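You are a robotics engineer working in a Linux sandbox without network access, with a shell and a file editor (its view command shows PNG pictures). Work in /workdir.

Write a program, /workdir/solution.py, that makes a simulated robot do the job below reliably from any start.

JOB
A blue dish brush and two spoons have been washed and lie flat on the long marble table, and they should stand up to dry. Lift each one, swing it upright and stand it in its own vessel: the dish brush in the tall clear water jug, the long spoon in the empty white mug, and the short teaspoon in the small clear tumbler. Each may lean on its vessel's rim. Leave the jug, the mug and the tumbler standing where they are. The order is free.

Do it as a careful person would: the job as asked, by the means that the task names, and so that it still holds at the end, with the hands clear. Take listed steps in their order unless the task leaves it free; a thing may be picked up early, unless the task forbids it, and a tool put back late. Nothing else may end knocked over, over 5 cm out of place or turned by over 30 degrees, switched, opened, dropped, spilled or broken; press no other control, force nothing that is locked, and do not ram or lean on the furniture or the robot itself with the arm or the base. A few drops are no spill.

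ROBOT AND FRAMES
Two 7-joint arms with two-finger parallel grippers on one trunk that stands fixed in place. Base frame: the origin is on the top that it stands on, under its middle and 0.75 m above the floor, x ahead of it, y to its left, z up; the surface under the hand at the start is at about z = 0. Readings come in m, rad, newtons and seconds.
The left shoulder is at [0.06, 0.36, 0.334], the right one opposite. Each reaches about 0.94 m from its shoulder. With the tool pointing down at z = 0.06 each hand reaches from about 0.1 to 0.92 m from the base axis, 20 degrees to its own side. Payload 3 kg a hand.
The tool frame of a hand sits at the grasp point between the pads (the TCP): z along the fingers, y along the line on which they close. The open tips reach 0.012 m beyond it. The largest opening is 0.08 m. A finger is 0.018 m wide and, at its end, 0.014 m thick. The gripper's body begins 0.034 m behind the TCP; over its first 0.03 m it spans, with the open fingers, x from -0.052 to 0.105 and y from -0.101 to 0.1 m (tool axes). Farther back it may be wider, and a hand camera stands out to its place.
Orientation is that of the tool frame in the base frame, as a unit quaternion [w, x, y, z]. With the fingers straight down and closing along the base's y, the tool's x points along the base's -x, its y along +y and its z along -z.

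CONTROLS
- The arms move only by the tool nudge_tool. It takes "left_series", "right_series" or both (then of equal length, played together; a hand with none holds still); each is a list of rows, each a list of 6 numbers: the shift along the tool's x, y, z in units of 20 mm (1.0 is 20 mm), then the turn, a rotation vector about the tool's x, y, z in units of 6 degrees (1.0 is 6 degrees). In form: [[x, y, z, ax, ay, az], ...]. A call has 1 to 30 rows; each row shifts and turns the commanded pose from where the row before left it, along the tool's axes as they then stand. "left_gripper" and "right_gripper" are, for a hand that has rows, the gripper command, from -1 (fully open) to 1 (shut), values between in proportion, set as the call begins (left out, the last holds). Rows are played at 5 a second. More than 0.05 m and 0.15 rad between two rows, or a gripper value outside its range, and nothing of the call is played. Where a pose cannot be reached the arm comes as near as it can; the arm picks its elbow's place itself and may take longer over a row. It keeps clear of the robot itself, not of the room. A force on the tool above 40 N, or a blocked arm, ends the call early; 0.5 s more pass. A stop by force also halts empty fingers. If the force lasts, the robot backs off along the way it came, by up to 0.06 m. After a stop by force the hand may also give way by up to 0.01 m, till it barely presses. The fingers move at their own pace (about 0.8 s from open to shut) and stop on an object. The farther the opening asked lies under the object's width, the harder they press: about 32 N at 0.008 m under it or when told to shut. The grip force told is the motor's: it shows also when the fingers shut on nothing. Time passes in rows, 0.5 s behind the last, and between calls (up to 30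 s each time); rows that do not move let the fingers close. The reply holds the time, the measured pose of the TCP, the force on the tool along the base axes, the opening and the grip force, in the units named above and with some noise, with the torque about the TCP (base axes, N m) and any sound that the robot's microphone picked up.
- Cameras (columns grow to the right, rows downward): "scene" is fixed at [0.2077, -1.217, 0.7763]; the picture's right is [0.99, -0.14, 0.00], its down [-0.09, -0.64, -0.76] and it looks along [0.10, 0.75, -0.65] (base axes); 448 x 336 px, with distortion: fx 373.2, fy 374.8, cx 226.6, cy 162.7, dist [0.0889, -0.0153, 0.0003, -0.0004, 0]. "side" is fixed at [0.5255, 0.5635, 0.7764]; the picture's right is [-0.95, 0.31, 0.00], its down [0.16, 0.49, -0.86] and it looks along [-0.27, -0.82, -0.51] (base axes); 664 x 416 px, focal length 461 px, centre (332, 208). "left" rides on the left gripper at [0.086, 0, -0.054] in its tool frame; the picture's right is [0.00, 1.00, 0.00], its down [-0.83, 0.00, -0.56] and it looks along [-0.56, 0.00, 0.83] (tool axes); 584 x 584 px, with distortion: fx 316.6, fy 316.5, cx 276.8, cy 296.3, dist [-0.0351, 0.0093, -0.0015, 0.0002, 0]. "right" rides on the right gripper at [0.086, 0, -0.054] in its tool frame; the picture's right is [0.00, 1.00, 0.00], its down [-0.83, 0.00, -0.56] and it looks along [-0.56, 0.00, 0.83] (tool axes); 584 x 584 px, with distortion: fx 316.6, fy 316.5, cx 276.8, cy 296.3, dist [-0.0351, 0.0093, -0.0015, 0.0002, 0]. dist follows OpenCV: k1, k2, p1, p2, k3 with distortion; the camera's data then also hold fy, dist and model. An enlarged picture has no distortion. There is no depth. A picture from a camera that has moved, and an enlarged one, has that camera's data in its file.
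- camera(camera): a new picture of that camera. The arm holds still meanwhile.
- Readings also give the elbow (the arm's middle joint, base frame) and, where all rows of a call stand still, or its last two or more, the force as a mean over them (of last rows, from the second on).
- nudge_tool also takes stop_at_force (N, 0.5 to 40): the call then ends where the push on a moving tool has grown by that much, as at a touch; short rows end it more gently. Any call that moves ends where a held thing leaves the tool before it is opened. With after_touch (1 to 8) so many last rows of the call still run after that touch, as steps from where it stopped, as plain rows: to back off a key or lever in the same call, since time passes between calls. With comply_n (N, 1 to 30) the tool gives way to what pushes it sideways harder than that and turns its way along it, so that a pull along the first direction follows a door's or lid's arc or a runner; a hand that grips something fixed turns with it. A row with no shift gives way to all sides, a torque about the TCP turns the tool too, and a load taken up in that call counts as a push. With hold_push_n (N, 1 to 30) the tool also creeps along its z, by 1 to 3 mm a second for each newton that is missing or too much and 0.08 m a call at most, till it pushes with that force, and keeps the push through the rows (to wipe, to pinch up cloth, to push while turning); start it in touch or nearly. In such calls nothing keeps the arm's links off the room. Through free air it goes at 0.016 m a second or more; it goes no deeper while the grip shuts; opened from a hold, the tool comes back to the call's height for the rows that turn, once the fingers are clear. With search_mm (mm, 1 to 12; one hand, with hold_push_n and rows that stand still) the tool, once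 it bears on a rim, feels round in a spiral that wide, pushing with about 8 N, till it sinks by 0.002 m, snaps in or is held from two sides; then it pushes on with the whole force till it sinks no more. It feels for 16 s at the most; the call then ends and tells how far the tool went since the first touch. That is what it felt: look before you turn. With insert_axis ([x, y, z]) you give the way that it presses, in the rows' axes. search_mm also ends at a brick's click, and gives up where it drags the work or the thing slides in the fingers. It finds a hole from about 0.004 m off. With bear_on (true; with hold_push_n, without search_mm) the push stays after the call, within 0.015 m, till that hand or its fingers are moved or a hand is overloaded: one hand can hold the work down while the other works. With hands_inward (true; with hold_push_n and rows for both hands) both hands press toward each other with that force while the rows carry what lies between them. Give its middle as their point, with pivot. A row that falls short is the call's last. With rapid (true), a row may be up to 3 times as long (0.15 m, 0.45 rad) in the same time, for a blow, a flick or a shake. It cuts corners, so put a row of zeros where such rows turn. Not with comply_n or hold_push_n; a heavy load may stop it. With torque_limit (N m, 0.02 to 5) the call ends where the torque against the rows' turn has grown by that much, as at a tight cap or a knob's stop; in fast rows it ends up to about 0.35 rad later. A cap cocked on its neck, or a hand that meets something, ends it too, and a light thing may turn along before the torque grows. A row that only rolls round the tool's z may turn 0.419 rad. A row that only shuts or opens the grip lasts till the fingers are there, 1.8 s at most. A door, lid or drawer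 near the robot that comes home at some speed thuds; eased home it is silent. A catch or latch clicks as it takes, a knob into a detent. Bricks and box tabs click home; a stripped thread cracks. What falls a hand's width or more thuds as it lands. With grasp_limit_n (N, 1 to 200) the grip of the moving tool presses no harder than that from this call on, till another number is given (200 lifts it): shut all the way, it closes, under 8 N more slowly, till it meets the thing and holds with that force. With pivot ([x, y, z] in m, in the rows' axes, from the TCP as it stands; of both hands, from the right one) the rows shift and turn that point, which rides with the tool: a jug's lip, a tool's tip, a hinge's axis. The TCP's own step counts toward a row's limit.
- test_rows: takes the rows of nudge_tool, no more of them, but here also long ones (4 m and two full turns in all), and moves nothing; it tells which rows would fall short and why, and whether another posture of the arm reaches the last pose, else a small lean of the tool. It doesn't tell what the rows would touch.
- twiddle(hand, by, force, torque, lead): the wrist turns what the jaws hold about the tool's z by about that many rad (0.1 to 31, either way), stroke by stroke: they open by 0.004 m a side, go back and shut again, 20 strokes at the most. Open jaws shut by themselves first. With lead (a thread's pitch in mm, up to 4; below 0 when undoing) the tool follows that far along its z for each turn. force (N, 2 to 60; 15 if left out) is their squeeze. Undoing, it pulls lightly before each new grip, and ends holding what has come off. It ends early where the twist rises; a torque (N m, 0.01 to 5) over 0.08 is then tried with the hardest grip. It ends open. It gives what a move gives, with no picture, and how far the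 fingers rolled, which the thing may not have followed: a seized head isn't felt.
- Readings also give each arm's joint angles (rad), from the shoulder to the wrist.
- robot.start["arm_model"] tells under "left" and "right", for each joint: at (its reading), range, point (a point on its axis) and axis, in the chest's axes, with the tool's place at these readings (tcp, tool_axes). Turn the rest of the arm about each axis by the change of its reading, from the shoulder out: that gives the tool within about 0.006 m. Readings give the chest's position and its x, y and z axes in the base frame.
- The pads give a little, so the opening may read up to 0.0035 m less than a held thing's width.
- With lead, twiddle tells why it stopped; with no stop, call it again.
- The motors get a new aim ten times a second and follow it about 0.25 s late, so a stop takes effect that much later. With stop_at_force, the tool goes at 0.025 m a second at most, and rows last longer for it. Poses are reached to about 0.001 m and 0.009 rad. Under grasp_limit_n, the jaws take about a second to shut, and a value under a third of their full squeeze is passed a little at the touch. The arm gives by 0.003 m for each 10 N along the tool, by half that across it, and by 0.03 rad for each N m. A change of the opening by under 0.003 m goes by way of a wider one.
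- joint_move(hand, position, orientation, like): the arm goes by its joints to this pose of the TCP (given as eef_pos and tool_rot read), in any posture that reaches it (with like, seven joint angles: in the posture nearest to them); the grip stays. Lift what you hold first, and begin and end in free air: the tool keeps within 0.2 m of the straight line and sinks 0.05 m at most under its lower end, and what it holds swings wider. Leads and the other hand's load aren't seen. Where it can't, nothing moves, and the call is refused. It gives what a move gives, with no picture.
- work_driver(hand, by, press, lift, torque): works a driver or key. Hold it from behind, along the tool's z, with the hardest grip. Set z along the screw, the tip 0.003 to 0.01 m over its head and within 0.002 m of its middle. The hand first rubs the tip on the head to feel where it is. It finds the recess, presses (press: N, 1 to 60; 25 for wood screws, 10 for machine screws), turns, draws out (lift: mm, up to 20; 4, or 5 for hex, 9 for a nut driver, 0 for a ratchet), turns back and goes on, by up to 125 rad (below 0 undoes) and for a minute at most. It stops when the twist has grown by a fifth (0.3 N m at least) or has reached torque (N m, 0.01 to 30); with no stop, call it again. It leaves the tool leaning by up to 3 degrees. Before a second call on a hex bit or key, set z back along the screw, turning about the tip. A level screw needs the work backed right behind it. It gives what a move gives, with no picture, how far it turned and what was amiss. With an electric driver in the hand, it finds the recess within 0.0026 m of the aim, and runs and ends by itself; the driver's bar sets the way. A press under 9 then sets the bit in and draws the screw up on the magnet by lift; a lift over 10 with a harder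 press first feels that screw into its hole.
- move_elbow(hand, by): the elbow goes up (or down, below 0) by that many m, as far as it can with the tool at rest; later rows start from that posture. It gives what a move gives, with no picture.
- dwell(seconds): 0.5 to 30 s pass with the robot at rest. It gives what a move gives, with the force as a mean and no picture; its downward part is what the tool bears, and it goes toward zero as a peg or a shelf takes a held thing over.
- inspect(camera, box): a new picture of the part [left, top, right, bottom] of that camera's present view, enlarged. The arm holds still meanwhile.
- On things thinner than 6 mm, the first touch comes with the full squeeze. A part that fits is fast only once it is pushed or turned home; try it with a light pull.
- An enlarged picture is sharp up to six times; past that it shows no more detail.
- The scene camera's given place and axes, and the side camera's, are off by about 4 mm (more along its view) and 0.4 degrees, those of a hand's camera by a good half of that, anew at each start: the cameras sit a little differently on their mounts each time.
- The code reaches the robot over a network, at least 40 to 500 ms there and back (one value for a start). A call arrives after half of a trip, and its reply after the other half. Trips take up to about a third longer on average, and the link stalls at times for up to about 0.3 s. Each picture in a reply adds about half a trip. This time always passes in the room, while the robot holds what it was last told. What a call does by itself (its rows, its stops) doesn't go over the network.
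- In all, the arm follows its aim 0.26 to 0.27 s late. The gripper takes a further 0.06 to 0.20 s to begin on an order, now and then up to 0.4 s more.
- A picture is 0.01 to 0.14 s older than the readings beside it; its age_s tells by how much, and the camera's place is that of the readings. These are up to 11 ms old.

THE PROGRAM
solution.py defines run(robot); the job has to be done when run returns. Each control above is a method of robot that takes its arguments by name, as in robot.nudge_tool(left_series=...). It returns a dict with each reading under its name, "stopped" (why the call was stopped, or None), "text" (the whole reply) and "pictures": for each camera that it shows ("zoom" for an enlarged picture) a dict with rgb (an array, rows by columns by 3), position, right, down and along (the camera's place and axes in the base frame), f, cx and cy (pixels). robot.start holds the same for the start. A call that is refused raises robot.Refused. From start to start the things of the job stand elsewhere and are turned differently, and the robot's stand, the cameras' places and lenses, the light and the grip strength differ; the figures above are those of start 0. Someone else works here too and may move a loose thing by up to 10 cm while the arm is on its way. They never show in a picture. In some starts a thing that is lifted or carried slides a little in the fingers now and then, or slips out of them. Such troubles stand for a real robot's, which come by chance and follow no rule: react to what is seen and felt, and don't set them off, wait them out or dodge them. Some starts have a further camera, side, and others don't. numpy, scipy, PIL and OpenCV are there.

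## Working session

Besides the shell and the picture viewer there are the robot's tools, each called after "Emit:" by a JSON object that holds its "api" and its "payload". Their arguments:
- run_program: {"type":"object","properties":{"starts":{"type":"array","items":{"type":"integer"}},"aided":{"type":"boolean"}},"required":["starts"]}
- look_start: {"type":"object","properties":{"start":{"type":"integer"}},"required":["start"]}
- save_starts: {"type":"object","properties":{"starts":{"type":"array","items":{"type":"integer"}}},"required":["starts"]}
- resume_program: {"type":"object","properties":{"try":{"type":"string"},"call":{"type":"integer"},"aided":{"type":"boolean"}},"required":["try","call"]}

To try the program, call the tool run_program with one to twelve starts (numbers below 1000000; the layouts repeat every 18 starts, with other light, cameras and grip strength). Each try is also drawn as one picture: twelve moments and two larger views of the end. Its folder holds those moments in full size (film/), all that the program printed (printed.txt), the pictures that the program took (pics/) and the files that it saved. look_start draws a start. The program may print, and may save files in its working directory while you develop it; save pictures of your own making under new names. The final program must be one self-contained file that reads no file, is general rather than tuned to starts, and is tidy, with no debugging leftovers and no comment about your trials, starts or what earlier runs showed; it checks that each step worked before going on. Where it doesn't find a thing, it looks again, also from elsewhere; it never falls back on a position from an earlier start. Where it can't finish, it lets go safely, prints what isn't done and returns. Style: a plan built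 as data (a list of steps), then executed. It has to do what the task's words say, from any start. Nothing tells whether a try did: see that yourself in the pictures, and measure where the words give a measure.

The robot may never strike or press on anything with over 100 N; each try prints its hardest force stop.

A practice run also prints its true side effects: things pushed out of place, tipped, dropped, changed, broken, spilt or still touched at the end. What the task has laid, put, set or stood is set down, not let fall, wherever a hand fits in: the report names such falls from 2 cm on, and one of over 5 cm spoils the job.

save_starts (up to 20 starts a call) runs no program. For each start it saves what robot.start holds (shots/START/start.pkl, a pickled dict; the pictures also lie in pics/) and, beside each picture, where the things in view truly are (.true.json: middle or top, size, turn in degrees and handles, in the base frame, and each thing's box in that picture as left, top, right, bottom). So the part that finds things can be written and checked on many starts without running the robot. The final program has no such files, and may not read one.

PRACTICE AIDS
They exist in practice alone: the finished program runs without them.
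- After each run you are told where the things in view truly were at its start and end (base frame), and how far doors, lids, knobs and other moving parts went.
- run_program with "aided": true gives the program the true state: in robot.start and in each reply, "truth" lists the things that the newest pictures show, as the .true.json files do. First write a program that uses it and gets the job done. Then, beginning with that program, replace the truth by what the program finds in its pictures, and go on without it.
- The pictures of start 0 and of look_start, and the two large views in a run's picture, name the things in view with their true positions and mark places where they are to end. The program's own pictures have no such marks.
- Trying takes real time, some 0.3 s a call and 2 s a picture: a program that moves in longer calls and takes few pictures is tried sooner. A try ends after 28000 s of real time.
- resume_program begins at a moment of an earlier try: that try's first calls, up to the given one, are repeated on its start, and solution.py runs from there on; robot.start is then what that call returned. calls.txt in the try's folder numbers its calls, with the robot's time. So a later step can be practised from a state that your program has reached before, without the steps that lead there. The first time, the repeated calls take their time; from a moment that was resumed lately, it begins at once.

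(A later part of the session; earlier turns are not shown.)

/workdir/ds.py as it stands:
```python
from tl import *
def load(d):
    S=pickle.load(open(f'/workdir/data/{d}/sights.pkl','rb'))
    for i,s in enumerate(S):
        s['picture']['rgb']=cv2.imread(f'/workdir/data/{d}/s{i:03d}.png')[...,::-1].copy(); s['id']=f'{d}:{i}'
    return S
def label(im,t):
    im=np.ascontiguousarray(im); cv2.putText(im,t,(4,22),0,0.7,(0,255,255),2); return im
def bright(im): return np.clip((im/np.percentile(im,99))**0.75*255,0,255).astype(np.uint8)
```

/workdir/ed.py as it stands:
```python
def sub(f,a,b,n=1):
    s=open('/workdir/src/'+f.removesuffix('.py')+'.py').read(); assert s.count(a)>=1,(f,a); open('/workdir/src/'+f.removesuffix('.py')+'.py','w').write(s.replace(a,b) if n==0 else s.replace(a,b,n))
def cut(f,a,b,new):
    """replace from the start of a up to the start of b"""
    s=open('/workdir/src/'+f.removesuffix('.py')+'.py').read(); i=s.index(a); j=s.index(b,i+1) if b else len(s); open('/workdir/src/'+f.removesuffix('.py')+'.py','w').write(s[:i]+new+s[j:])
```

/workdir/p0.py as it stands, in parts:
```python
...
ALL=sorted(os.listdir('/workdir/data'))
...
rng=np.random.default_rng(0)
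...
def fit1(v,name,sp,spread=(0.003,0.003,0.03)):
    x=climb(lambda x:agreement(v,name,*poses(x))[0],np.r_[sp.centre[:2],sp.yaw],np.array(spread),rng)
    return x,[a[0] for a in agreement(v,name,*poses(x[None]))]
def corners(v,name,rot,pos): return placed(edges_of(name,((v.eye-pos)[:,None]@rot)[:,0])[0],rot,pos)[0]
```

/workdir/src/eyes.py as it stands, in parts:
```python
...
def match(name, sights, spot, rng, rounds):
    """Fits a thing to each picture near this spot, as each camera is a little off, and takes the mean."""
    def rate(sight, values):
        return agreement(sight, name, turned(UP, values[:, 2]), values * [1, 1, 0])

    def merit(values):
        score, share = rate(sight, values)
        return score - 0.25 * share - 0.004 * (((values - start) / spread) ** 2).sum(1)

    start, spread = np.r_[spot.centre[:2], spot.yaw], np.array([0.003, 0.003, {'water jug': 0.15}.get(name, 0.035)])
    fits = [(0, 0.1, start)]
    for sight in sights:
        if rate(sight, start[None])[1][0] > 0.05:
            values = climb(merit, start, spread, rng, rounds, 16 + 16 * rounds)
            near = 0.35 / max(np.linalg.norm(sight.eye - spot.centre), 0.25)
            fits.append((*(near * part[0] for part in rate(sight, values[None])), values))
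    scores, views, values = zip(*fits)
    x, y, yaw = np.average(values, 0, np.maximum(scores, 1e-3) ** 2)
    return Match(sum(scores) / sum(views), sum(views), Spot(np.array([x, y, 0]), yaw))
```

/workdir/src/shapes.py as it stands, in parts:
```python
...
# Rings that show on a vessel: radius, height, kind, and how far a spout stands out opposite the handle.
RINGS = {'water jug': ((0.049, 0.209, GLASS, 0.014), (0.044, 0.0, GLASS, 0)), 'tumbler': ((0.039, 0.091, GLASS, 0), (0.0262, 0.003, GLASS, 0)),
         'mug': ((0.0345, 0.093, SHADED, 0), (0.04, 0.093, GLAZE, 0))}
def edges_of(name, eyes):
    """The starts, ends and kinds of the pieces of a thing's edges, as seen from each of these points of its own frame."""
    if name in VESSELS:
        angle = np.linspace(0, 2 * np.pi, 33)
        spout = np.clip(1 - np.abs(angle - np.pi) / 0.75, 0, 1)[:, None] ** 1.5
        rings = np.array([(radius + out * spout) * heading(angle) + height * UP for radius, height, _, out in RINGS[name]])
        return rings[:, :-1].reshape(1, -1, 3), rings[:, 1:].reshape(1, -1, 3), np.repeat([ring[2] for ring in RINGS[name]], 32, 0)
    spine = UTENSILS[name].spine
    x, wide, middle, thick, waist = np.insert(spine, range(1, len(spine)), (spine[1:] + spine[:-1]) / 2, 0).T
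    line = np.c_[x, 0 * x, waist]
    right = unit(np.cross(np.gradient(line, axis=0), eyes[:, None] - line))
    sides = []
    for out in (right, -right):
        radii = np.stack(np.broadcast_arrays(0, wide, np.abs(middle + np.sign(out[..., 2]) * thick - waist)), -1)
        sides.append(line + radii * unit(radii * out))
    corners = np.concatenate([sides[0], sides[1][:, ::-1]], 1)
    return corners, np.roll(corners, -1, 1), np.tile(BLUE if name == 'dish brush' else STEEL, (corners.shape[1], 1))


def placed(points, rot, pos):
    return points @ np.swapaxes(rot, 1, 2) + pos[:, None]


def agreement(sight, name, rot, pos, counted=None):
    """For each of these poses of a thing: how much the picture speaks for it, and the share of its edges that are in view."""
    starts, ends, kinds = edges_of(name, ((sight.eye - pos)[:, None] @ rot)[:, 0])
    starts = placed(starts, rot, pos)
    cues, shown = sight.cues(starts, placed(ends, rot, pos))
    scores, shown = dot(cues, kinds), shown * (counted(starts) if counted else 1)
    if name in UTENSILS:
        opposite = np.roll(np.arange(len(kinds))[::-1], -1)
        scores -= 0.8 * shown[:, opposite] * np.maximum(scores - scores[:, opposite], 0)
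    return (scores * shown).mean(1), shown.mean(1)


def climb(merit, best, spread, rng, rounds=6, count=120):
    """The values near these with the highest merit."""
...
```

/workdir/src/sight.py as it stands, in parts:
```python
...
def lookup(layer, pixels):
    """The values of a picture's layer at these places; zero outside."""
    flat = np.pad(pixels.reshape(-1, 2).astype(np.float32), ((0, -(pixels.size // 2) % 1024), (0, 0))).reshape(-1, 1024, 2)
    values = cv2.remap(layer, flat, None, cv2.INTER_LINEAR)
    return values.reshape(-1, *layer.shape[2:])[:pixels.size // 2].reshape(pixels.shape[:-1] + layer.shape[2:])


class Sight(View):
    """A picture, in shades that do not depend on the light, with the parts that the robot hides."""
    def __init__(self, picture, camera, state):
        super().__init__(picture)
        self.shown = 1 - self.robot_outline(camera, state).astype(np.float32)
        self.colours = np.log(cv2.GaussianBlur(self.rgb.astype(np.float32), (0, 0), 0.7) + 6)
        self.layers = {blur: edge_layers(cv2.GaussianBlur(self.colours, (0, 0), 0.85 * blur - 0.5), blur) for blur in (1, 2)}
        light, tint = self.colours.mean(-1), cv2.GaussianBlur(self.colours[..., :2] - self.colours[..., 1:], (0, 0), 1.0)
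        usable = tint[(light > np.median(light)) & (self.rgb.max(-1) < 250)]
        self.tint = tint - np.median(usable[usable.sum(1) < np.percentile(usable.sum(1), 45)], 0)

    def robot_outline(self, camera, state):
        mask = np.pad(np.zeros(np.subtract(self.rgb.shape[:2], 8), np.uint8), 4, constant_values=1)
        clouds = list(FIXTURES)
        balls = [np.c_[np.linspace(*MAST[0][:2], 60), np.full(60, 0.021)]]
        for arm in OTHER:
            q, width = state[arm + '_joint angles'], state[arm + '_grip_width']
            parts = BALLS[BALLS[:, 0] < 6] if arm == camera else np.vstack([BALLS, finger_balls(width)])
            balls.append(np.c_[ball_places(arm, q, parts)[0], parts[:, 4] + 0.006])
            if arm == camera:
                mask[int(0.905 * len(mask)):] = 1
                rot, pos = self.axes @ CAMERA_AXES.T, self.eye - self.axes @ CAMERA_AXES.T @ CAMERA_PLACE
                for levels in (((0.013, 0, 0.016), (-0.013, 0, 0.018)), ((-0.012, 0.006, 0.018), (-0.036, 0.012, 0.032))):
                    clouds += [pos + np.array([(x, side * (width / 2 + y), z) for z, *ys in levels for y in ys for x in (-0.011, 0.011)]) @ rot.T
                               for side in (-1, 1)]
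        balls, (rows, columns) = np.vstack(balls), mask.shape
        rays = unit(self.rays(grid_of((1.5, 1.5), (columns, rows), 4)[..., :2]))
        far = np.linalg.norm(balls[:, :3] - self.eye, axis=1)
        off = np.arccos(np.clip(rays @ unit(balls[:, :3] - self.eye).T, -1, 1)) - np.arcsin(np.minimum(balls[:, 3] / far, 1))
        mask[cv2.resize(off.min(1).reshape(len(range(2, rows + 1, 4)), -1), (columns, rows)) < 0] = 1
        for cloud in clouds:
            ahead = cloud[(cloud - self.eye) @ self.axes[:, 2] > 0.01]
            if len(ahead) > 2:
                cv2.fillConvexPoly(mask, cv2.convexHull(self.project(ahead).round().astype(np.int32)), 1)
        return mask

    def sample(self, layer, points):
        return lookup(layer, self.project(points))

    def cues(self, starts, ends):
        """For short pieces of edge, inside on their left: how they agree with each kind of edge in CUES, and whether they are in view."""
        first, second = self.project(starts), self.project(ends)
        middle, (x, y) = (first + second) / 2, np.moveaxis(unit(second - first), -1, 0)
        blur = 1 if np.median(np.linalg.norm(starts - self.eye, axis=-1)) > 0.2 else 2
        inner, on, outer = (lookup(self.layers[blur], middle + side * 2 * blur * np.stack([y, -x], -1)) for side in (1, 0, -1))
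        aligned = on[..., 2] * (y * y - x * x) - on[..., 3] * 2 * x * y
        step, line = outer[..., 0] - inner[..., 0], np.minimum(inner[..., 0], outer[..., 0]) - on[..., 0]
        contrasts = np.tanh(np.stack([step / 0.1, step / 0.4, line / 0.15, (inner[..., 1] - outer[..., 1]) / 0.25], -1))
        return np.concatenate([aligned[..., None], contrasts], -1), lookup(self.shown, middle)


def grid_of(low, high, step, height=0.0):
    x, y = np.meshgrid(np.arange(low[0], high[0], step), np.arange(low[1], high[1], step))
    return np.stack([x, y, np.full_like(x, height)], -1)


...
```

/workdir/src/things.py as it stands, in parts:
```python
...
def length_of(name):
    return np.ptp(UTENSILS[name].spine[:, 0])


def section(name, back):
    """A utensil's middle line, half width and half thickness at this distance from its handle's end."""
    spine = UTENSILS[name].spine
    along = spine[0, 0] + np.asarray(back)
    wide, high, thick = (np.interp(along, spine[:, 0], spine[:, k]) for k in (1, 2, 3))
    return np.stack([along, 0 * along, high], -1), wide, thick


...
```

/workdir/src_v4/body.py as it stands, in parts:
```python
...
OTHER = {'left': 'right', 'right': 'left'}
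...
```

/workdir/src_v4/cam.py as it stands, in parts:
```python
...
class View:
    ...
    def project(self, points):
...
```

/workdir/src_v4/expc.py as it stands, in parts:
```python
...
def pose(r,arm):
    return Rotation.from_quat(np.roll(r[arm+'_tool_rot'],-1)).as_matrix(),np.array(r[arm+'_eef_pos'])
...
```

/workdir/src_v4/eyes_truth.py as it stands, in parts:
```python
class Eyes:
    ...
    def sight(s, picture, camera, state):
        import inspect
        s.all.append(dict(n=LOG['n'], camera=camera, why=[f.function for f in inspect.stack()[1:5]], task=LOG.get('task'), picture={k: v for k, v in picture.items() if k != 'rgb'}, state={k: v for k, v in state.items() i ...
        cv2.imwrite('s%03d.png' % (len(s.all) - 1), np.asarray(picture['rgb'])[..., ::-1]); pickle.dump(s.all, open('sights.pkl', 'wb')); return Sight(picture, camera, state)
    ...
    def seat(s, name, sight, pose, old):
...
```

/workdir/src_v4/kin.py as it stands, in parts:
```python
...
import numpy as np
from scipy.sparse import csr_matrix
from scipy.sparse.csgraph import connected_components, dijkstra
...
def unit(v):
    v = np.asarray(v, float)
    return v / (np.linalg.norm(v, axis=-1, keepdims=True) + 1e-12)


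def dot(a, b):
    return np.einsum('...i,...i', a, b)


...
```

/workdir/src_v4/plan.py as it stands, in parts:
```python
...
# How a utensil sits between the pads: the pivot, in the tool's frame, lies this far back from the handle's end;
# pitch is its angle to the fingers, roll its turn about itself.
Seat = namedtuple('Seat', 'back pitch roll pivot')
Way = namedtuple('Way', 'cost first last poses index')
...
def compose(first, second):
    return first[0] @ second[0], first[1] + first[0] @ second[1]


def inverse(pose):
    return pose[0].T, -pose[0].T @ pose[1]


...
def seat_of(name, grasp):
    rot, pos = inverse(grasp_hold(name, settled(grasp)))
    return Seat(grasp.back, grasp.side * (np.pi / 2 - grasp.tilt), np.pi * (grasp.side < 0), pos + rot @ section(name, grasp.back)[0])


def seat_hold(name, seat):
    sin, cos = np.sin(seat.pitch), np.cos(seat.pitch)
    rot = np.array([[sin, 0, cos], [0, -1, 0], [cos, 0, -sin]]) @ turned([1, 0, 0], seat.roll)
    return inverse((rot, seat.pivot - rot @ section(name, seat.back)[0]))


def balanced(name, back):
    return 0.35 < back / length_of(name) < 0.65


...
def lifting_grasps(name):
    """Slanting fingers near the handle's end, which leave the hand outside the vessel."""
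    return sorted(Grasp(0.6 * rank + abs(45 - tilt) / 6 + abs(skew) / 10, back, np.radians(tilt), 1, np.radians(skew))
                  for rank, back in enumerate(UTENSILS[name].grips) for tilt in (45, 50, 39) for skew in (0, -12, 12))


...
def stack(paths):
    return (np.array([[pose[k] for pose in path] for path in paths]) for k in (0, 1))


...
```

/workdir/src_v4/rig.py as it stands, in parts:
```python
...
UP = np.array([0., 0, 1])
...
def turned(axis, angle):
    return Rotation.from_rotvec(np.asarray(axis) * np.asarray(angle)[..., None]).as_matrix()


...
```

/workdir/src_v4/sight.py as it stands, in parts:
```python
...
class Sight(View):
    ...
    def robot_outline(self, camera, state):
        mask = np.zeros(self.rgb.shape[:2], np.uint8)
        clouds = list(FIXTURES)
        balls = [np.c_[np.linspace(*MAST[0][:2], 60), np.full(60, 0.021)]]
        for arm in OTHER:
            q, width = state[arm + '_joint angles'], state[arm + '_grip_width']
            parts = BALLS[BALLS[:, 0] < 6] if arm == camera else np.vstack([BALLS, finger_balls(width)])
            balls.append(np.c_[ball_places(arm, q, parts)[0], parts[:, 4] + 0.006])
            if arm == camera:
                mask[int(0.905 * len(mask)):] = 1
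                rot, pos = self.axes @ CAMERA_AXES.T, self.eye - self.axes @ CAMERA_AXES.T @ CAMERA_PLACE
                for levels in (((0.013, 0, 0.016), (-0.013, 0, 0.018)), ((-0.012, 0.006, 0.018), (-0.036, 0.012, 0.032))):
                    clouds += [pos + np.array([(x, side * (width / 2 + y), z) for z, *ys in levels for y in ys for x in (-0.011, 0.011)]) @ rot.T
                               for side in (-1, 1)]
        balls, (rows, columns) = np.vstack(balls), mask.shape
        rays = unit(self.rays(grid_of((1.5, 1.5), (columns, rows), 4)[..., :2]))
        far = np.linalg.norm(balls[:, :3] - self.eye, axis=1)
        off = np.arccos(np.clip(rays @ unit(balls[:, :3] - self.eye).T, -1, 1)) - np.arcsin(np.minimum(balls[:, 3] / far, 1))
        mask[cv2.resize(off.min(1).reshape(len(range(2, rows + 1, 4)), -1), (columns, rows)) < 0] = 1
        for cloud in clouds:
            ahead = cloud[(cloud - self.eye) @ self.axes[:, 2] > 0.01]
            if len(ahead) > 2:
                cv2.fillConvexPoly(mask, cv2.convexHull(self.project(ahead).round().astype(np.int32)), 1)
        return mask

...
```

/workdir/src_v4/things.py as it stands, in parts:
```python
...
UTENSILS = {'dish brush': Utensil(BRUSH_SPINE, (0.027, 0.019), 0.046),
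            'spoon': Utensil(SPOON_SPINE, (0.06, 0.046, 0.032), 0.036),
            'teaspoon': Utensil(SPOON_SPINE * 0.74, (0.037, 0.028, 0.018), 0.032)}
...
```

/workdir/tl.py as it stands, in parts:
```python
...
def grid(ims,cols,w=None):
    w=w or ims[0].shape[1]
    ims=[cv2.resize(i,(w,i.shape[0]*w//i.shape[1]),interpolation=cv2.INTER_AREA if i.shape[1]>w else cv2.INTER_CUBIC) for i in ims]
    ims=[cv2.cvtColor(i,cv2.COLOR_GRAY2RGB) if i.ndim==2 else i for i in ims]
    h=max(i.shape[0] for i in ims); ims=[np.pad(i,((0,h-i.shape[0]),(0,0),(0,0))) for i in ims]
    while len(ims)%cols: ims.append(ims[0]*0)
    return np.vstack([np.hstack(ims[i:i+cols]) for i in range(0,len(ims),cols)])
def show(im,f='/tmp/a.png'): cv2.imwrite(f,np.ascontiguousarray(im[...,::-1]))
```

```bash
cd /workdir; python3 - <<'E'
from ed import *
sub('shapes',"(0.049, 0.209, GLASS, 0.014), (0.044, 0.0, GLASS, 0))","(0.049, 0.209, GLASS, 0.013), (0.0475, 0.0, SHADED, 0))")
sub('shapes',"np.clip(1 - np.abs(angle - np.pi) / 0.75, 0, 1)[:, None] ** 1.5","np.exp(-((angle[:, None] - np.pi) / 0.34) ** 2)")
sub('shapes',"""        scores -= 0.8 * shown[:, opposite] * np.maximum(scores - scores[:, opposite], 0)
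""","""        scores, shown = scores - 0.8 * np.maximum(scores - scores[:, opposite], 0), shown * shown[:, opposite]
""")
sub('plan',"""# pitch is its angle to the fingers, roll its turn about itself.
Seat = namedtuple('Seat', 'back pitch roll pivot')""","""# pitch is its angle to the fingers, roll its turn about itself, skew its angle to the pads.
Seat = namedtuple('Seat', 'back pitch roll skew pivot')""")
sub('plan',"np.pi * (grasp.side < 0), pos + rot","np.pi * (grasp.side < 0), 0.0, pos + rot")
cut('plan','def seat_hold','def balanced','''def seated(name, seat):
    """A utensil's pose in the tool's frame."""
    rot = turned([0, 1, 0], seat.pitch) @ [[0, 0, 1], [0, -1, 0], [1, 0, 0]] @ turned(UP, seat.skew) @ turned([1, 0, 0], seat.roll)
    return rot, seat.pivot - dot(rot, section(name, seat.back)[0][..., None, :])


def seat_hold(name, seat):
    return inverse(seated(name, seat))


''')
E
cat >> src/eyes.py <<'E'


def seat_seen(name, sight, pose, old, rng):
    """How a utensil sits in the hand that has this pose, and how well the picture agrees with that."""
    def seat_at(values):
        back, pitch, roll, skew, x, y = values.T
        return Seat(back, pitch, roll, skew, old.pivot + np.stack([x * np.cos(pitch), y, -x * np.sin(pitch)], -1))

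    def quality(values):
        rot, pos = seated(name, seat_at(values))
        score, share = agreement(sight, name, pose[0] @ rot, pose[1] + pos @ pose[0].T)
        return score / (share + 0.1)

    def merit(values):
        return quality(values) - 0.005 * (((values - start) / spread) ** 2).sum(1)

    spread, fits = np.array([0.006, 0.35, 0.1, 0.025, 0.0015, 0.002]), []
    slope = np.arctan2(*np.diff(section(name, old.back + np.array([-0.008, 0.008]))[0], axis=0)[0, ::-2])
    for turn in (0, 2, 1, -1):
        roll = (np.round(old.roll / (np.pi / 2)) + turn) * np.pi / 2
        start = np.array([old.back, old.pitch, roll, slope * np.sin(roll), 0, 0])
        values = climb(merit, start, spread, rng, 9, 300)
        fits.append((merit(values[None])[0] - 0.04 * bool(turn), values))
    best, values = max(fits, key=lambda fit: fit[0])
    return seat_at(values * [1, 1, 1, 1, 1, 0]), best
E
cat >> p0.py <<'E'
def spose(s):
    st=s['state']; a=s['camera']; return Rotation.from_quat(np.roll(st[a+'_tool_rot'],-1)).as_matrix(),np.array(st[a+'_eef_pos'])
def true_seat(name,t,pose,old):
    from scipy.optimize import least_squares
    R,p=pose; c=R.T@(t['centre']-p); h=R.T@(t['handles'][0]-p)
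    cx,cz,hu,hz={'spoon':(-0.0014,0.009,-0.026,0.008),'teaspoon':(-0.001,0.007,-0.019,0.007),'dish brush':(0,0.02,-0.065,0.013)}[name]
    def miss(x):
        H=seated(name,Seat(x[0],x[1],0,0,old.pivot+[x[2],0,0])); return np.r_[H[1]+H[0]@[cx,0,cz]-c,H[1]+H[0]@[hu+cx,0,hz]-h,0.3*x[2]]
    x=least_squares(miss,[old.back,old.pitch,0]).x
    return Seat(x[0],x[1],0.,0.,old.pivot+[x[2],0,0])
E
cat > p10.py <<'E'
from p0 import *
ds=[d for d in ALL if d.startswith(sys.argv[2] if len(sys.argv)>2 else '028')]
for d in ds[int(sys.argv[1])::2]:
    out={}
    for s in load(d):
        if s['why'][1] not in('lift','bring'): continue
        name=s['task']; pose=spose(s); t=s['truth'][name]
        if np.linalg.norm(t['centre']-pose[1])>0.13: continue
        g=lifting_grasps(name)[0]; ts=true_seat(name,t,pose,seat_of(name,g)); back=min(UTENSILS[name].grips,key=lambda b:abs(b-ts.back))
        old=seat_of(name,g._replace(back=back)); ts=true_seat(name,t,pose,old)
        v=Sight(s['picture'],s['camera'],s['state']); t0=time.time(); se,q=seat_seen(name,v,pose,old,rng)
        tip=section(name,0.9*length_of(name))[0]; A,B=seated(name,se),seated(name,ts); e=(A[1]+A[0]@tip-B[1]-B[0]@tip)@B[0]*1000
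        out.setdefault(name,[]).append('%s%d q%.2f p%.0f%+.0f r%.0f e(%.0f %.0f %.0f)'%(s['why'][1][0],int(s['id'].split(':')[1]),q,np.degrees(ts.pitch),np.degrees(se.pitch-ts.pitch),np.degrees(se.roll),*e))
    for n,o in out.items(): print(n[:5],d,' | '.join(o).replace('q0.','q.'),flush=True)
print('t',time.time()-t0)
E
export OMP_NUM_THREADS=1 OPENBLAS_NUM_THREADS=1; python3 p10.py 0 > /tmp/o1 2>&1 & python3 p10.py 1 > /tmp/o2 2>&1; wait; sort /tmp/o1 /tmp/o2
```

```text
dish  028_26 l40 q.78 p45-6 r2 e(-1 -1 -19) | b41 q.73 p45-1 r3 e(-1 -1 -5)
dish  028_30 l30 q.78 p36+1 r2 e(-1 1 3) | b31 q.66 p31+12 r180 e(-4 0 16)
dish  028_31 l38 q.78 p44-5 r1 e(1 -3 -18) | b39 q.72 p45-3 r-0 e(-10 -2 -10)
dish  028_35 l33 q.75 p45-0 r1 e(-5 -3 -1) | b34 q.69 p44-2 r1 e(-4 -2 -8)
dish  028_39 l26 q.77 p43-2 r-1 e(2 -0 -8) | b27 q.68 p42-5 r-3 e(-4 -2 -20)
dish  028_40 l38 q.81 p45-7 r-1 e(2 -1 -24) | b39 q.78 p39-3 r-2 e(0 0 -13)
dish  028_42 l40 q.78 p45-1 r-0 e(-1 1 -5) | b41 q.76 p45-3 r1 e(-1 1 -12)
dish  028_45 l41 q.81 p45-2 r1 e(-1 -1 -7) | b42 q.75 p45-2 r2 e(-1 0 -9)
dish  028_46 l16 q.80 p44-5 r-1 e(-1 -0 -16) | b17 q.61 p44-5 r-1 e(-8 -2 -17)
dish  028_51 l41 q.80 p41-5 r1 e(2 1 -17) | b42 q.79 p35-1 r3 e(-0 1 -2) | b43 q.75 p35-1 r4 e(-0 1 -1)
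dish  028_54 l36 q.80 p44-1 r2 e(-2 -0 -3) | b37 q.74 p44-1 r2 e(-2 -1 -2)
dish  028_70 l33 q.82 p44-1 r1 e(1 -2 -4) | b34 q.80 p44-5 r-1 e(2 -3 -18)
spoon 028_26 l23 q.70 p49+0 r2 e(1 -1 1) | b24 q.51 p48+2 r-2 e(-1 -1 4)
spoon 028_30 l16 q.79 p44-0 r-1 e(-0 0 -1) | b17 q.46 p39-0 r5 e(0 1 -1)
spoon 028_31 l28 q.73 p43+2 r4 e(0 -1 3) | b29 q.50 p41+1 r6 e(-0 -2 3)
spoon 028_35 l24 q.63 p45+1 r3 e(2 1 2) | b25 q.53 p43+5 r0 e(-1 -1 8)
spoon 028_39 l46 q.73 p45-5 r2 e(3 0 -10) | b47 q.48 p45-1 r-4 e(1 -1 -2)
spoon 028_40 l23 q.65 p45+14 r-2 e(-8 0 27) | b24 q.47 p39-4 r-5 e(1 -1 -7)
spoon 028_42 l26 q.70 p43-5 r4 e(3 -1 -9) | b27 q.42 p44+2 r6 e(-1 -1 3)
spoon 028_45 l31 q.61 p44-6 r1 e(2 -1 -13) | b32 q.47 p43+5 r191 e(-0 4 7)
spoon 028_46 l42 q.48 p35-21 r2 e(-15 -1 -45) | b43 q.41 p34+5 r-88 e(-3 -15 10)
spoon 028_51 l26 q.72 p44-3 r4 e(3 0 -4) | b27 q.48 p43+1 r3 e(2 -1 3)
spoon 028_54 l26 q.66 p45+0 r-1 e(-1 1 1) | b27 q.50 p45-1 r2 e(-0 -1 -1)
spoon 028_70 l23 q.66 p44+1 r-0 e(3 -2 1) | b24 q.46 p41+2 r-0 e(0 -1 5)
t 0.3537588119506836
t 0.3619070053100586
teasp 028_26 l16 q.77 p45-0 r3 e(-2 0 -0) | b17 q.82 p45+1 r-2 e(-2 -0 1) | l30 q.76 p45+1 r2 e(2 1 3) | b31 q.63 p46+0 r-6 e(1 2 1)
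teasp 028_31 l13 q.75 p29-2 r-1 e(4 -1 -3) | b14 q.61 p27+6 r172 e(2 -1 7)
teasp 028_35 l13 q.65 p32+4 r-0 e(-2 0 8) | b14 q.61 p32-2 r-2 e(-1 0 -2) | b15 q.59 p32+0 r4 e(-3 -1 1)
teasp 028_39 l36 q.81 p42-1 r2 e(2 -1 -1) | b37 q.66 p42-1 r2 e(1 -1 -3)
teasp 028_40 l13 q.15 p-23+65 r-1 e(-55 -4 97) | b14 q.36 p-22+25 r2 e(-22 1 35)
teasp 028_42 l16 q.62 p47-3 r-1 e(1 -1 -3) | b17 q.81 p44-0 r-1 e(-1 0 -1)
teasp 028_45 l21 q.67 p49+0 r-86 e(-0 -13 -5) | b22 q.60 p50-15 r-81 e(2 -14 -31)
teasp 028_46 l29 q.68 p45+3 r2 e(-0 -0 5) | b30 q.61 p45-5 r3 e(2 -1 -7)
teasp 028_51 l16 q.79 p47-2 r2 e(2 -1 -2) | b17 q.59 p39+0 r2 e(2 0 -0)
teasp 028_54 l16 q.61 p50+1 r88 e(-1 14 -0) | b17 q.71 p51-5 r89 e(2 13 -10)
teasp 028_70 l13 q.62 p20+2 r-0 e(-1 -1 4) | b14 q.62 p20+2 r3 e(-1 -1 3)
```

```bash
cd /workdir; cat > p11.py <<'E'
from p0 import *
ims=[]
for id in sys.argv[1:]:
    d,i=id.split(':'); s=load(d)[int(i)]; name=s['task']; pose=spose(s); t=s['truth'][name]
    g=lifting_grasps(name)[0]; ts=true_seat(name,t,pose,seat_of(name,g)); back=min(UTENSILS[name].grips,key=lambda b:abs(b-ts.back))
    v=Sight(s['picture'],s['camera'],s['state']); se,q=seat_seen(name,v,pose,seat_of(name,g._replace(back=back)),rng)
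    R,p=compose(pose,seated(name,se)); P=corners(v,name,R[None],p[None]); im=bright(v.rgb); sh=v.sample(v.shown,P)>0.5
    for c,k in zip(v.project(P),sh): cv2.circle(im,tuple(np.round(c*16).astype(int).tolist()),20,(0,255,0) if k else (255,0,0),-1,cv2.LINE_AA,4)
    ims.append(label(im[:,148:406].copy(),id+' %.1f'%(1000*s['state'][s['camera']+'_grip_width'])))
show(grid(ims,5))
E
python3 p11.py 028_40:13 028_40:14 028_45:21 028_45:22 028_54:16 028_46:42 028_46:43 028_40:23 028_45:32 028_30:31
```

```text
(no output)
```

View /tmp/a.png

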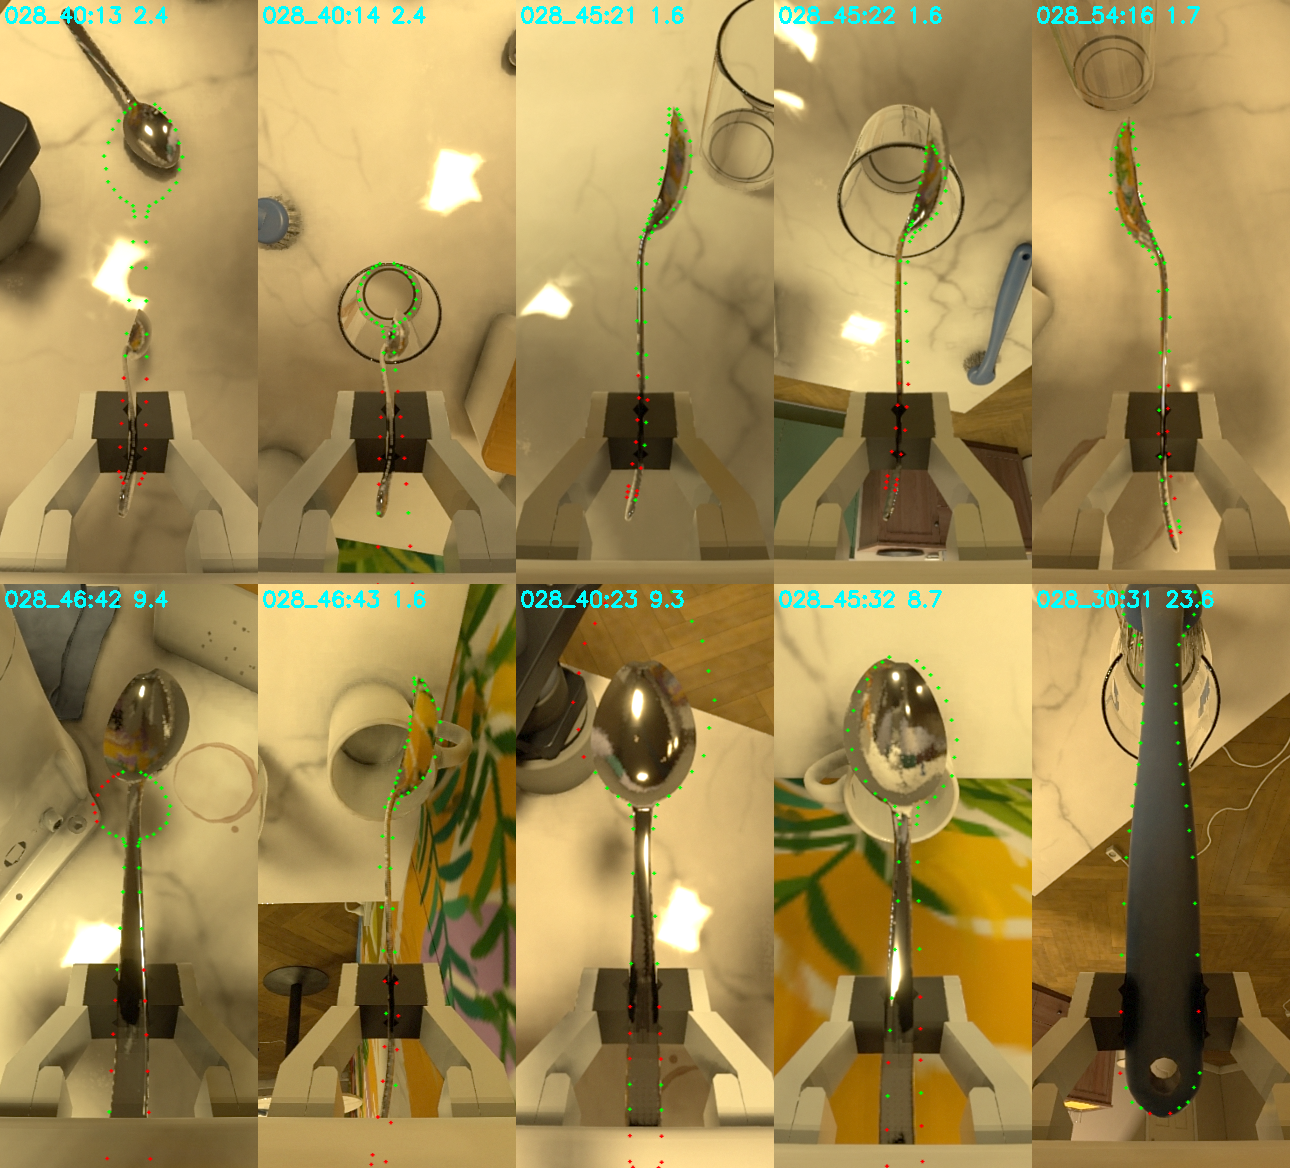

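```bash
cd /workdir; python3 - <<'E'
from ed import *
sub('kin',"from scipy.sparse import csr_matrix","from scipy.optimize import least_squares\nfrom scipy.sparse import csr_matrix")
cut('sight','    def cues(self','def grid_of','''    def across(self, starts, ends):
        """Where pieces of edge appear, and their normals: outward, if the inside is on their left."""
        first, second = self.project(starts), self.project(ends)
        return (first + second) / 2, unit(second - first)[..., ::-1] * [-1, 1]

    def cues(self, starts, ends):
        """For pieces of edge: where they appear, and how the picture there agrees with each cue of an edge."""
        middle, normal = self.across(starts, ends)
        blur = 1 if np.median(np.linalg.norm(starts[::8] - self.eye, axis=-1)) > 0.2 else 2
        inner, on, outer = (lookup(self.layers[blur], middle + side * 2 * blur * normal) for side in (-1, 0, 1))
        aligned = on[..., 2] * (2 * normal[..., 0] ** 2 - 1) + on[..., 3] * 2 * normal.prod(-1)
        step, line = outer[..., 0] - inner[..., 0], np.minimum(inner[..., 0], outer[..., 0]) - on[..., 0]
        return middle, np.stack([aligned, *np.tanh([step / 0.1, step / 0.4, line / 0.15, (inner[..., 1] - outer[..., 1]) / 0.25])], -1)

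    def nearest_edges(self, middle, normal):
        """The sharpest change of colour close to each of these places, to a fraction of a pixel."""
        steps = np.arange(-4, 4.1, 0.25)
        profiles = lookup(np.exp(self.colours), middle[:, None] + steps[:, None] * normal[:, None])
        change = np.linalg.norm(profiles[:, 4:] - profiles[:, :-4], axis=-1) * np.exp(-(steps[2:-2] / 4) ** 2)
        peak = np.maximum(change - 0.7 * change.max(1, keepdims=True), 0) + 1e-6
        return middle + (peak @ steps[2:-2] / peak.sum(1))[:, None] * normal


''')
sub('sight',"""        self.shown = 1 - self.robot_outline(camera, state).astype(np.float32)
""","""        self.frame = np.zeros(self.rgb.shape[:2], np.float32)
        self.frame[4:int(len(self.rgb) * (0.905 if camera in OTHER else 0.99)), 4:-4] = 1
        self.shown = self.frame * (1 - self.robot_outline(camera, state))
""")
sub('sight',"np.pad(np.zeros(np.subtract(self.rgb.shape[:2], 8), np.uint8), 4, constant_values=1)","np.zeros(self.rgb.shape[:2], np.uint8)")
sub('sight',"                mask[int(0.905 * len(mask)):] = 1\n","")
cut('shapes','def placed',None,'''def edges_at(sight, name, rot, pos):
    """The edges of a thing in each of these poses, in the base frame."""
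    starts, ends, kinds = edges_of(name, ((sight.eye - pos)[:, None] @ rot)[:, 0])
    return *(points @ np.swapaxes(rot, 1, 2) + pos[:, None] for points in (starts, ends)), kinds


def agreement(sight, name, rot, pos, mask=None, above=-1):
    """For each of these poses of a thing: how much the picture speaks for it, and the share of its edges that are in view."""
    starts, ends, kinds = edges_at(sight, name, rot, pos)
    middle, cues = sight.cues(starts, ends)
    scores, shown = dot(cues, kinds), lookup(sight.shown if mask is None else mask, middle) * (starts[..., 2] > above)
    if name in UTENSILS:
        opposite = np.roll(np.arange(len(kinds))[::-1], -1)
        scores, shown = scores - 0.8 * np.maximum(scores - scores[:, opposite], 0), shown * shown[:, opposite]
    return (scores * shown).mean(1), shown.mean(1)


def climb(merit, start, spread, rng, rounds, count):
    """The values round these with the highest merit, and that merit."""
    cloud = start + spread * np.vstack([0 * start, rng.normal(size=(3 * count, len(start)))])
    for shrink in 0.3 * 0.75 ** np.arange(rounds):
        merits = merit(cloud)
        order = np.argsort(-merits)[:count // 6]
        elite = cloud[order]
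        one, other = rng.permuted(np.tile(elite, (2, 5, 1)).reshape(2, -1, len(start))[:, rng.permutation(5 * len(elite))], axis=0)
        parents = np.tile(elite, (5, 1))
        cloud = np.vstack([elite, parents + rng.uniform(-0.5, 0.5, (len(parents), 1)) * (one - parents) + shrink * spread * rng.normal(size=parents.shape)])
    return elite[0], merits[order[0]]
''')
sub('shapes',"""        one, other = rng.permuted(np.tile(elite, (2, 5, 1)).reshape(2, -1, len(start))[:, rng.permutation(5 * len(elite))], axis=0)
        parents = np.tile(elite, (5, 1))
        cloud = np.vstack([elite, parents + rng.uniform(-0.5, 0.5, (len(parents), 1)) * (one - parents) + shrink * spread * rng.normal(size=parents.shape)])
""","""        parents = np.tile(elite, (5, 1))
        steps = rng.uniform(-0.5, 0.5, (len(parents), 1)) * (rng.permutation(parents) - parents) + shrink * spread * rng.normal(size=parents.shape)
        cloud = np.vstack([elite, parents + steps])
""")
sub('eyes',"values = climb(merit, start, spread, rng, rounds, 16 + 16 * rounds)","values = climb(merit, start, spread, rng, rounds, 12 + 12 * rounds)[0]")
cut('eyes','def seat_seen',None,'''def seat_seen(name, sight, pose, width, old, rng):
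    """How a utensil sits in the hand that has this pose and opening, and how well the picture agrees with that."""
    def seat_at(values):
        back, pitch, roll, skew, x, y = values.T
        return Seat(back, pitch, roll, skew, old.pivot + np.stack([x * np.cos(pitch), y, -x * np.sin(pitch)], -1))

    def poses_at(values):
        rot, pos = seated(name, seat_at(values))
        return pose[0] @ rot, pose[1] + pos @ pose[0].T

    def merit(values):
        score, share = agreement(sight, name, *poses_at(values), sight.frame)
        return score - 0.3 * share - 0.004 * (((values - start) / spread) ** 2).sum(1)

    def outline(values):
        return sight.across(*(part[0] for part in edges_at(sight, name, *poses_at(values[None]))[:2]))

    def misses(values):
        return np.r_[dot(outline(values)[0] - edges, normal) * lookup(sight.frame, edges), (values - start) / spread]

    spread, fits = np.array([0.006, 0.5, 0.1, 0.025, 0.002, 0.002]), []
    points, wide, thick = section(name, old.back + np.array([-0.008, 0.008]))
    for turn in (0, 1, -1):
        roll = (round(old.roll / (np.pi / 2)) + turn) * np.pi / 2
        start = np.array([old.back, old.pitch - 0.15, roll, np.sin(roll) * np.diff(points[:, 2])[0] / 0.016, 0, 0])
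        misfit = abs(np.log(2 * np.hypot(wide * np.cos(roll), thick * np.sin(roll)).mean() / (width + 0.002)))
        if misfit < 0.6:
            values, best = climb(merit, start, spread, rng, 12, 480)
            fits.append((best - 0.1 * misfit - 0.02 * bool(turn), values, start))
    if not fits:
        return old, 0
    _, values, start = max(fits, key=lambda fit: fit[0])
    for _ in range(3):
        middle, normal = outline(values)
        edges = sight.nearest_edges(middle, normal)
        values = least_squares(misses, values, x_scale=spread, loss='soft_l1', f_scale=0.7).x
    score, share = agreement(sight, name, *poses_at(values[None]), sight.frame)
    return seat_at(values * [1, 1, 1, 1, 0, 0]), score[0] / (share[0] + 0.05)
''')
E
python3 - <<'E'
s=open('/workdir/p0.py').read()
s=s.replace("np.array(spread),rng)\n","np.array(spread),rng,6,100)[0]\n").replace("return placed(edges_of(name,((v.eye-pos)[:,None]@rot)[:,0])[0],rot,pos)[0]","return edges_at(v,name,rot,pos)[0][0]")
open('/workdir/p0.py','w').write(s)
E
sed -i "s/seat_seen(name,v,pose,/seat_seen(name,v,pose,s['state'][s['camera']+'_grip_width'],/" p10.py p11.py
export OMP_NUM_THREADS=1 OPENBLAS_NUM_THREADS=1; python3 p10.py 0 > /tmp/o1 2>&1 & python3 p10.py 1 > /tmp/o2 2>&1; wait; sort /tmp/o1 /tmp/o2
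```

```text
dish  028_26 l40 q.74 p45-1 r1 e(-1 -2 -4) | b41 q.71 p45-8 r13 e(3 2 -28)
dish  028_30 l30 q.72 p36-4 r2 e(1 0 -14) | b31 q.56 p31-0 r-3 e(-1 -1 -2)
dish  028_31 l38 q.59 p44-7 r12 e(4 1 -25) | b39 q.62 p45-9 r12 e(3 1 -30)
dish  028_35 l33 q.80 p45+3 r0 e(-6 -2 9) | b34 q.58 p44+0 r2 e(-2 -1 1)
dish  028_39 l26 q.76 p43+1 r-0 e(-1 -0 4) | b27 q.57 p42-7 r-12 e(3 -4 -24)
dish  028_40 l38 q.84 p45-0 r1 e(0 -0 -2) | b39 q.79 p39-3 r8 e(1 3 -12)
dish  028_42 l40 q.80 p45+1 r-1 e(-3 0 3) | b41 q.74 p45+1 r1 e(-2 1 4)
dish  028_45 l41 q.84 p45+0 r2 e(-2 -0 -0) | b42 q.75 p45-7 r13 e(2 3 -25)
dish  028_46 l16 q.83 p44+0 r1 e(-3 -2 1) | b17 q.49 p44-6 r-11 e(1 -5 -20)
dish  028_51 l41 q.86 p41-8 r3 e(2 2 -26) | b42 q.81 p35-3 r-0 e(0 -0 -11) | b43 q.75 p35-3 r-1 e(1 -1 -8)
dish  028_54 l36 q.82 p44+2 r0 e(-3 -1 4) | b37 q.66 p44+1 r1 e(1 -1 3)
dish  028_70 l33 q.87 p44+2 r1 e(0 -2 6) | b34 q.81 p44+1 r1 e(-0 -2 4)
spoon 028_26 l23 q.71 p49-0 r0 e(-1 -1 -1) | b24 q.50 p48+2 r1 e(-1 -1 3)
spoon 028_30 l16 q.77 p44+1 r-2 e(-0 -0 0) | b17 q.44 p39-0 r2 e(-1 1 -1)
spoon 028_31 l28 q.74 p43+1 r0 e(-0 -1 2) | b29 q.53 p41+1 r3 e(1 0 2)
spoon 028_35 l24 q.62 p45-0 r-2 e(0 0 -1) | b25 q.52 p43+1 r-3 e(-0 1 2)
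spoon 028_39 l46 q.57 p45-3 r-9 e(3 -2 -5) | b47 q.45 p45-1 r-1 e(1 0 -1)
spoon 028_40 l23 q.54 p45-5 r7 e(1 2 -10) | b24 q.47 p39-4 r-7 e(2 -1 -8)
spoon 028_42 l26 q.74 p43+1 r-1 e(0 -0 0) | b27 q.39 p44+0 r-0 e(1 -1 -1)
spoon 028_45 l31 q.78 p44-1 r16 e(-1 3 -3) | b32 q.49 p43+0 r15 e(-1 2 -1)
spoon 028_46 l42 q.35 p35-26 r4 e(-9 -1 -56) | b43 q.38 p34-6 r-88 e(8 -15 -12)
spoon 028_51 l26 q.72 p44-0 r-1 e(1 -1 1) | b27 q.49 p43+0 r-0 e(1 -1 1)
spoon 028_54 l26 q.64 p45-1 r-2 e(-0 -0 -2) | b27 q.49 p45-1 r-2 e(-2 0 -1)
spoon 028_70 l23 q.67 p44+1 r-1 e(2 -1 1) | b24 q.43 p41+0 r1 e(2 0 1)
t 0.8325402736663818
t 0.9072766304016113
teasp 028_26 l16 q.81 p45-1 r-0 e(-1 -0 -2) | b17 q.77 p45-1 r-0 e(-1 -0 -1) | l30 q.82 p45-0 r-2 e(2 1 0) | b31 q.64 p46-1 r-0 e(1 0 -1)
teasp 028_31 l13 q.61 p29+0 r-3 e(2 -0 2) | b14 q.64 p27-0 r-1 e(1 -1 2)
teasp 028_35 l13 q.61 p32-0 r1 e(0 0 1) | b14 q.58 p32-1 r-1 e(0 1 -0) | b15 q.58 p32-0 r0 e(-1 0 1)
teasp 028_39 l36 q.84 p42-2 r-0 e(2 -0 -2) | b37 q.61 p42-0 r-1 e(1 -1 0)
teasp 028_40 l13 q.30 p-23+11 r-80 e(-10 -6 17) | b14 q.25 p-22+30 r2 e(-18 1 49)
teasp 028_42 l16 q.60 p47-4 r1 e(0 -0 -6) | b17 q.76 p44-1 r-1 e(-0 -1 -1)
teasp 028_45 l21 q.65 p49-2 r-90 e(-1 -13 -7) | b22 q.56 p50-11 r-84 e(0 -14 -22)
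teasp 028_46 l29 q.77 p45-2 r1 e(2 1 -3) | b30 q.67 p45-4 r2 e(2 0 -5)
teasp 028_51 l16 q.73 p47-3 r-0 e(1 -1 -3) | b17 q.54 p39+0 r1 e(2 -1 -0)
teasp 028_54 l16 q.53 p50-0 r89 e(0 14 -3) | b17 q.64 p51-8 r89 e(-1 13 -14)
teasp 028_70 l13 q.51 p20-0 r1 e(2 -2 1) | b14 q.62 p20-0 r1 e(2 -2 1)
```

```bash
cd /workdir; python3 p11.py 028_26:41 028_31:38 028_39:27 028_45:42 028_46:17 028_51:41 028_30:30 028_46:42 028_40:23 028_40:14
```

```text
(no output)
```

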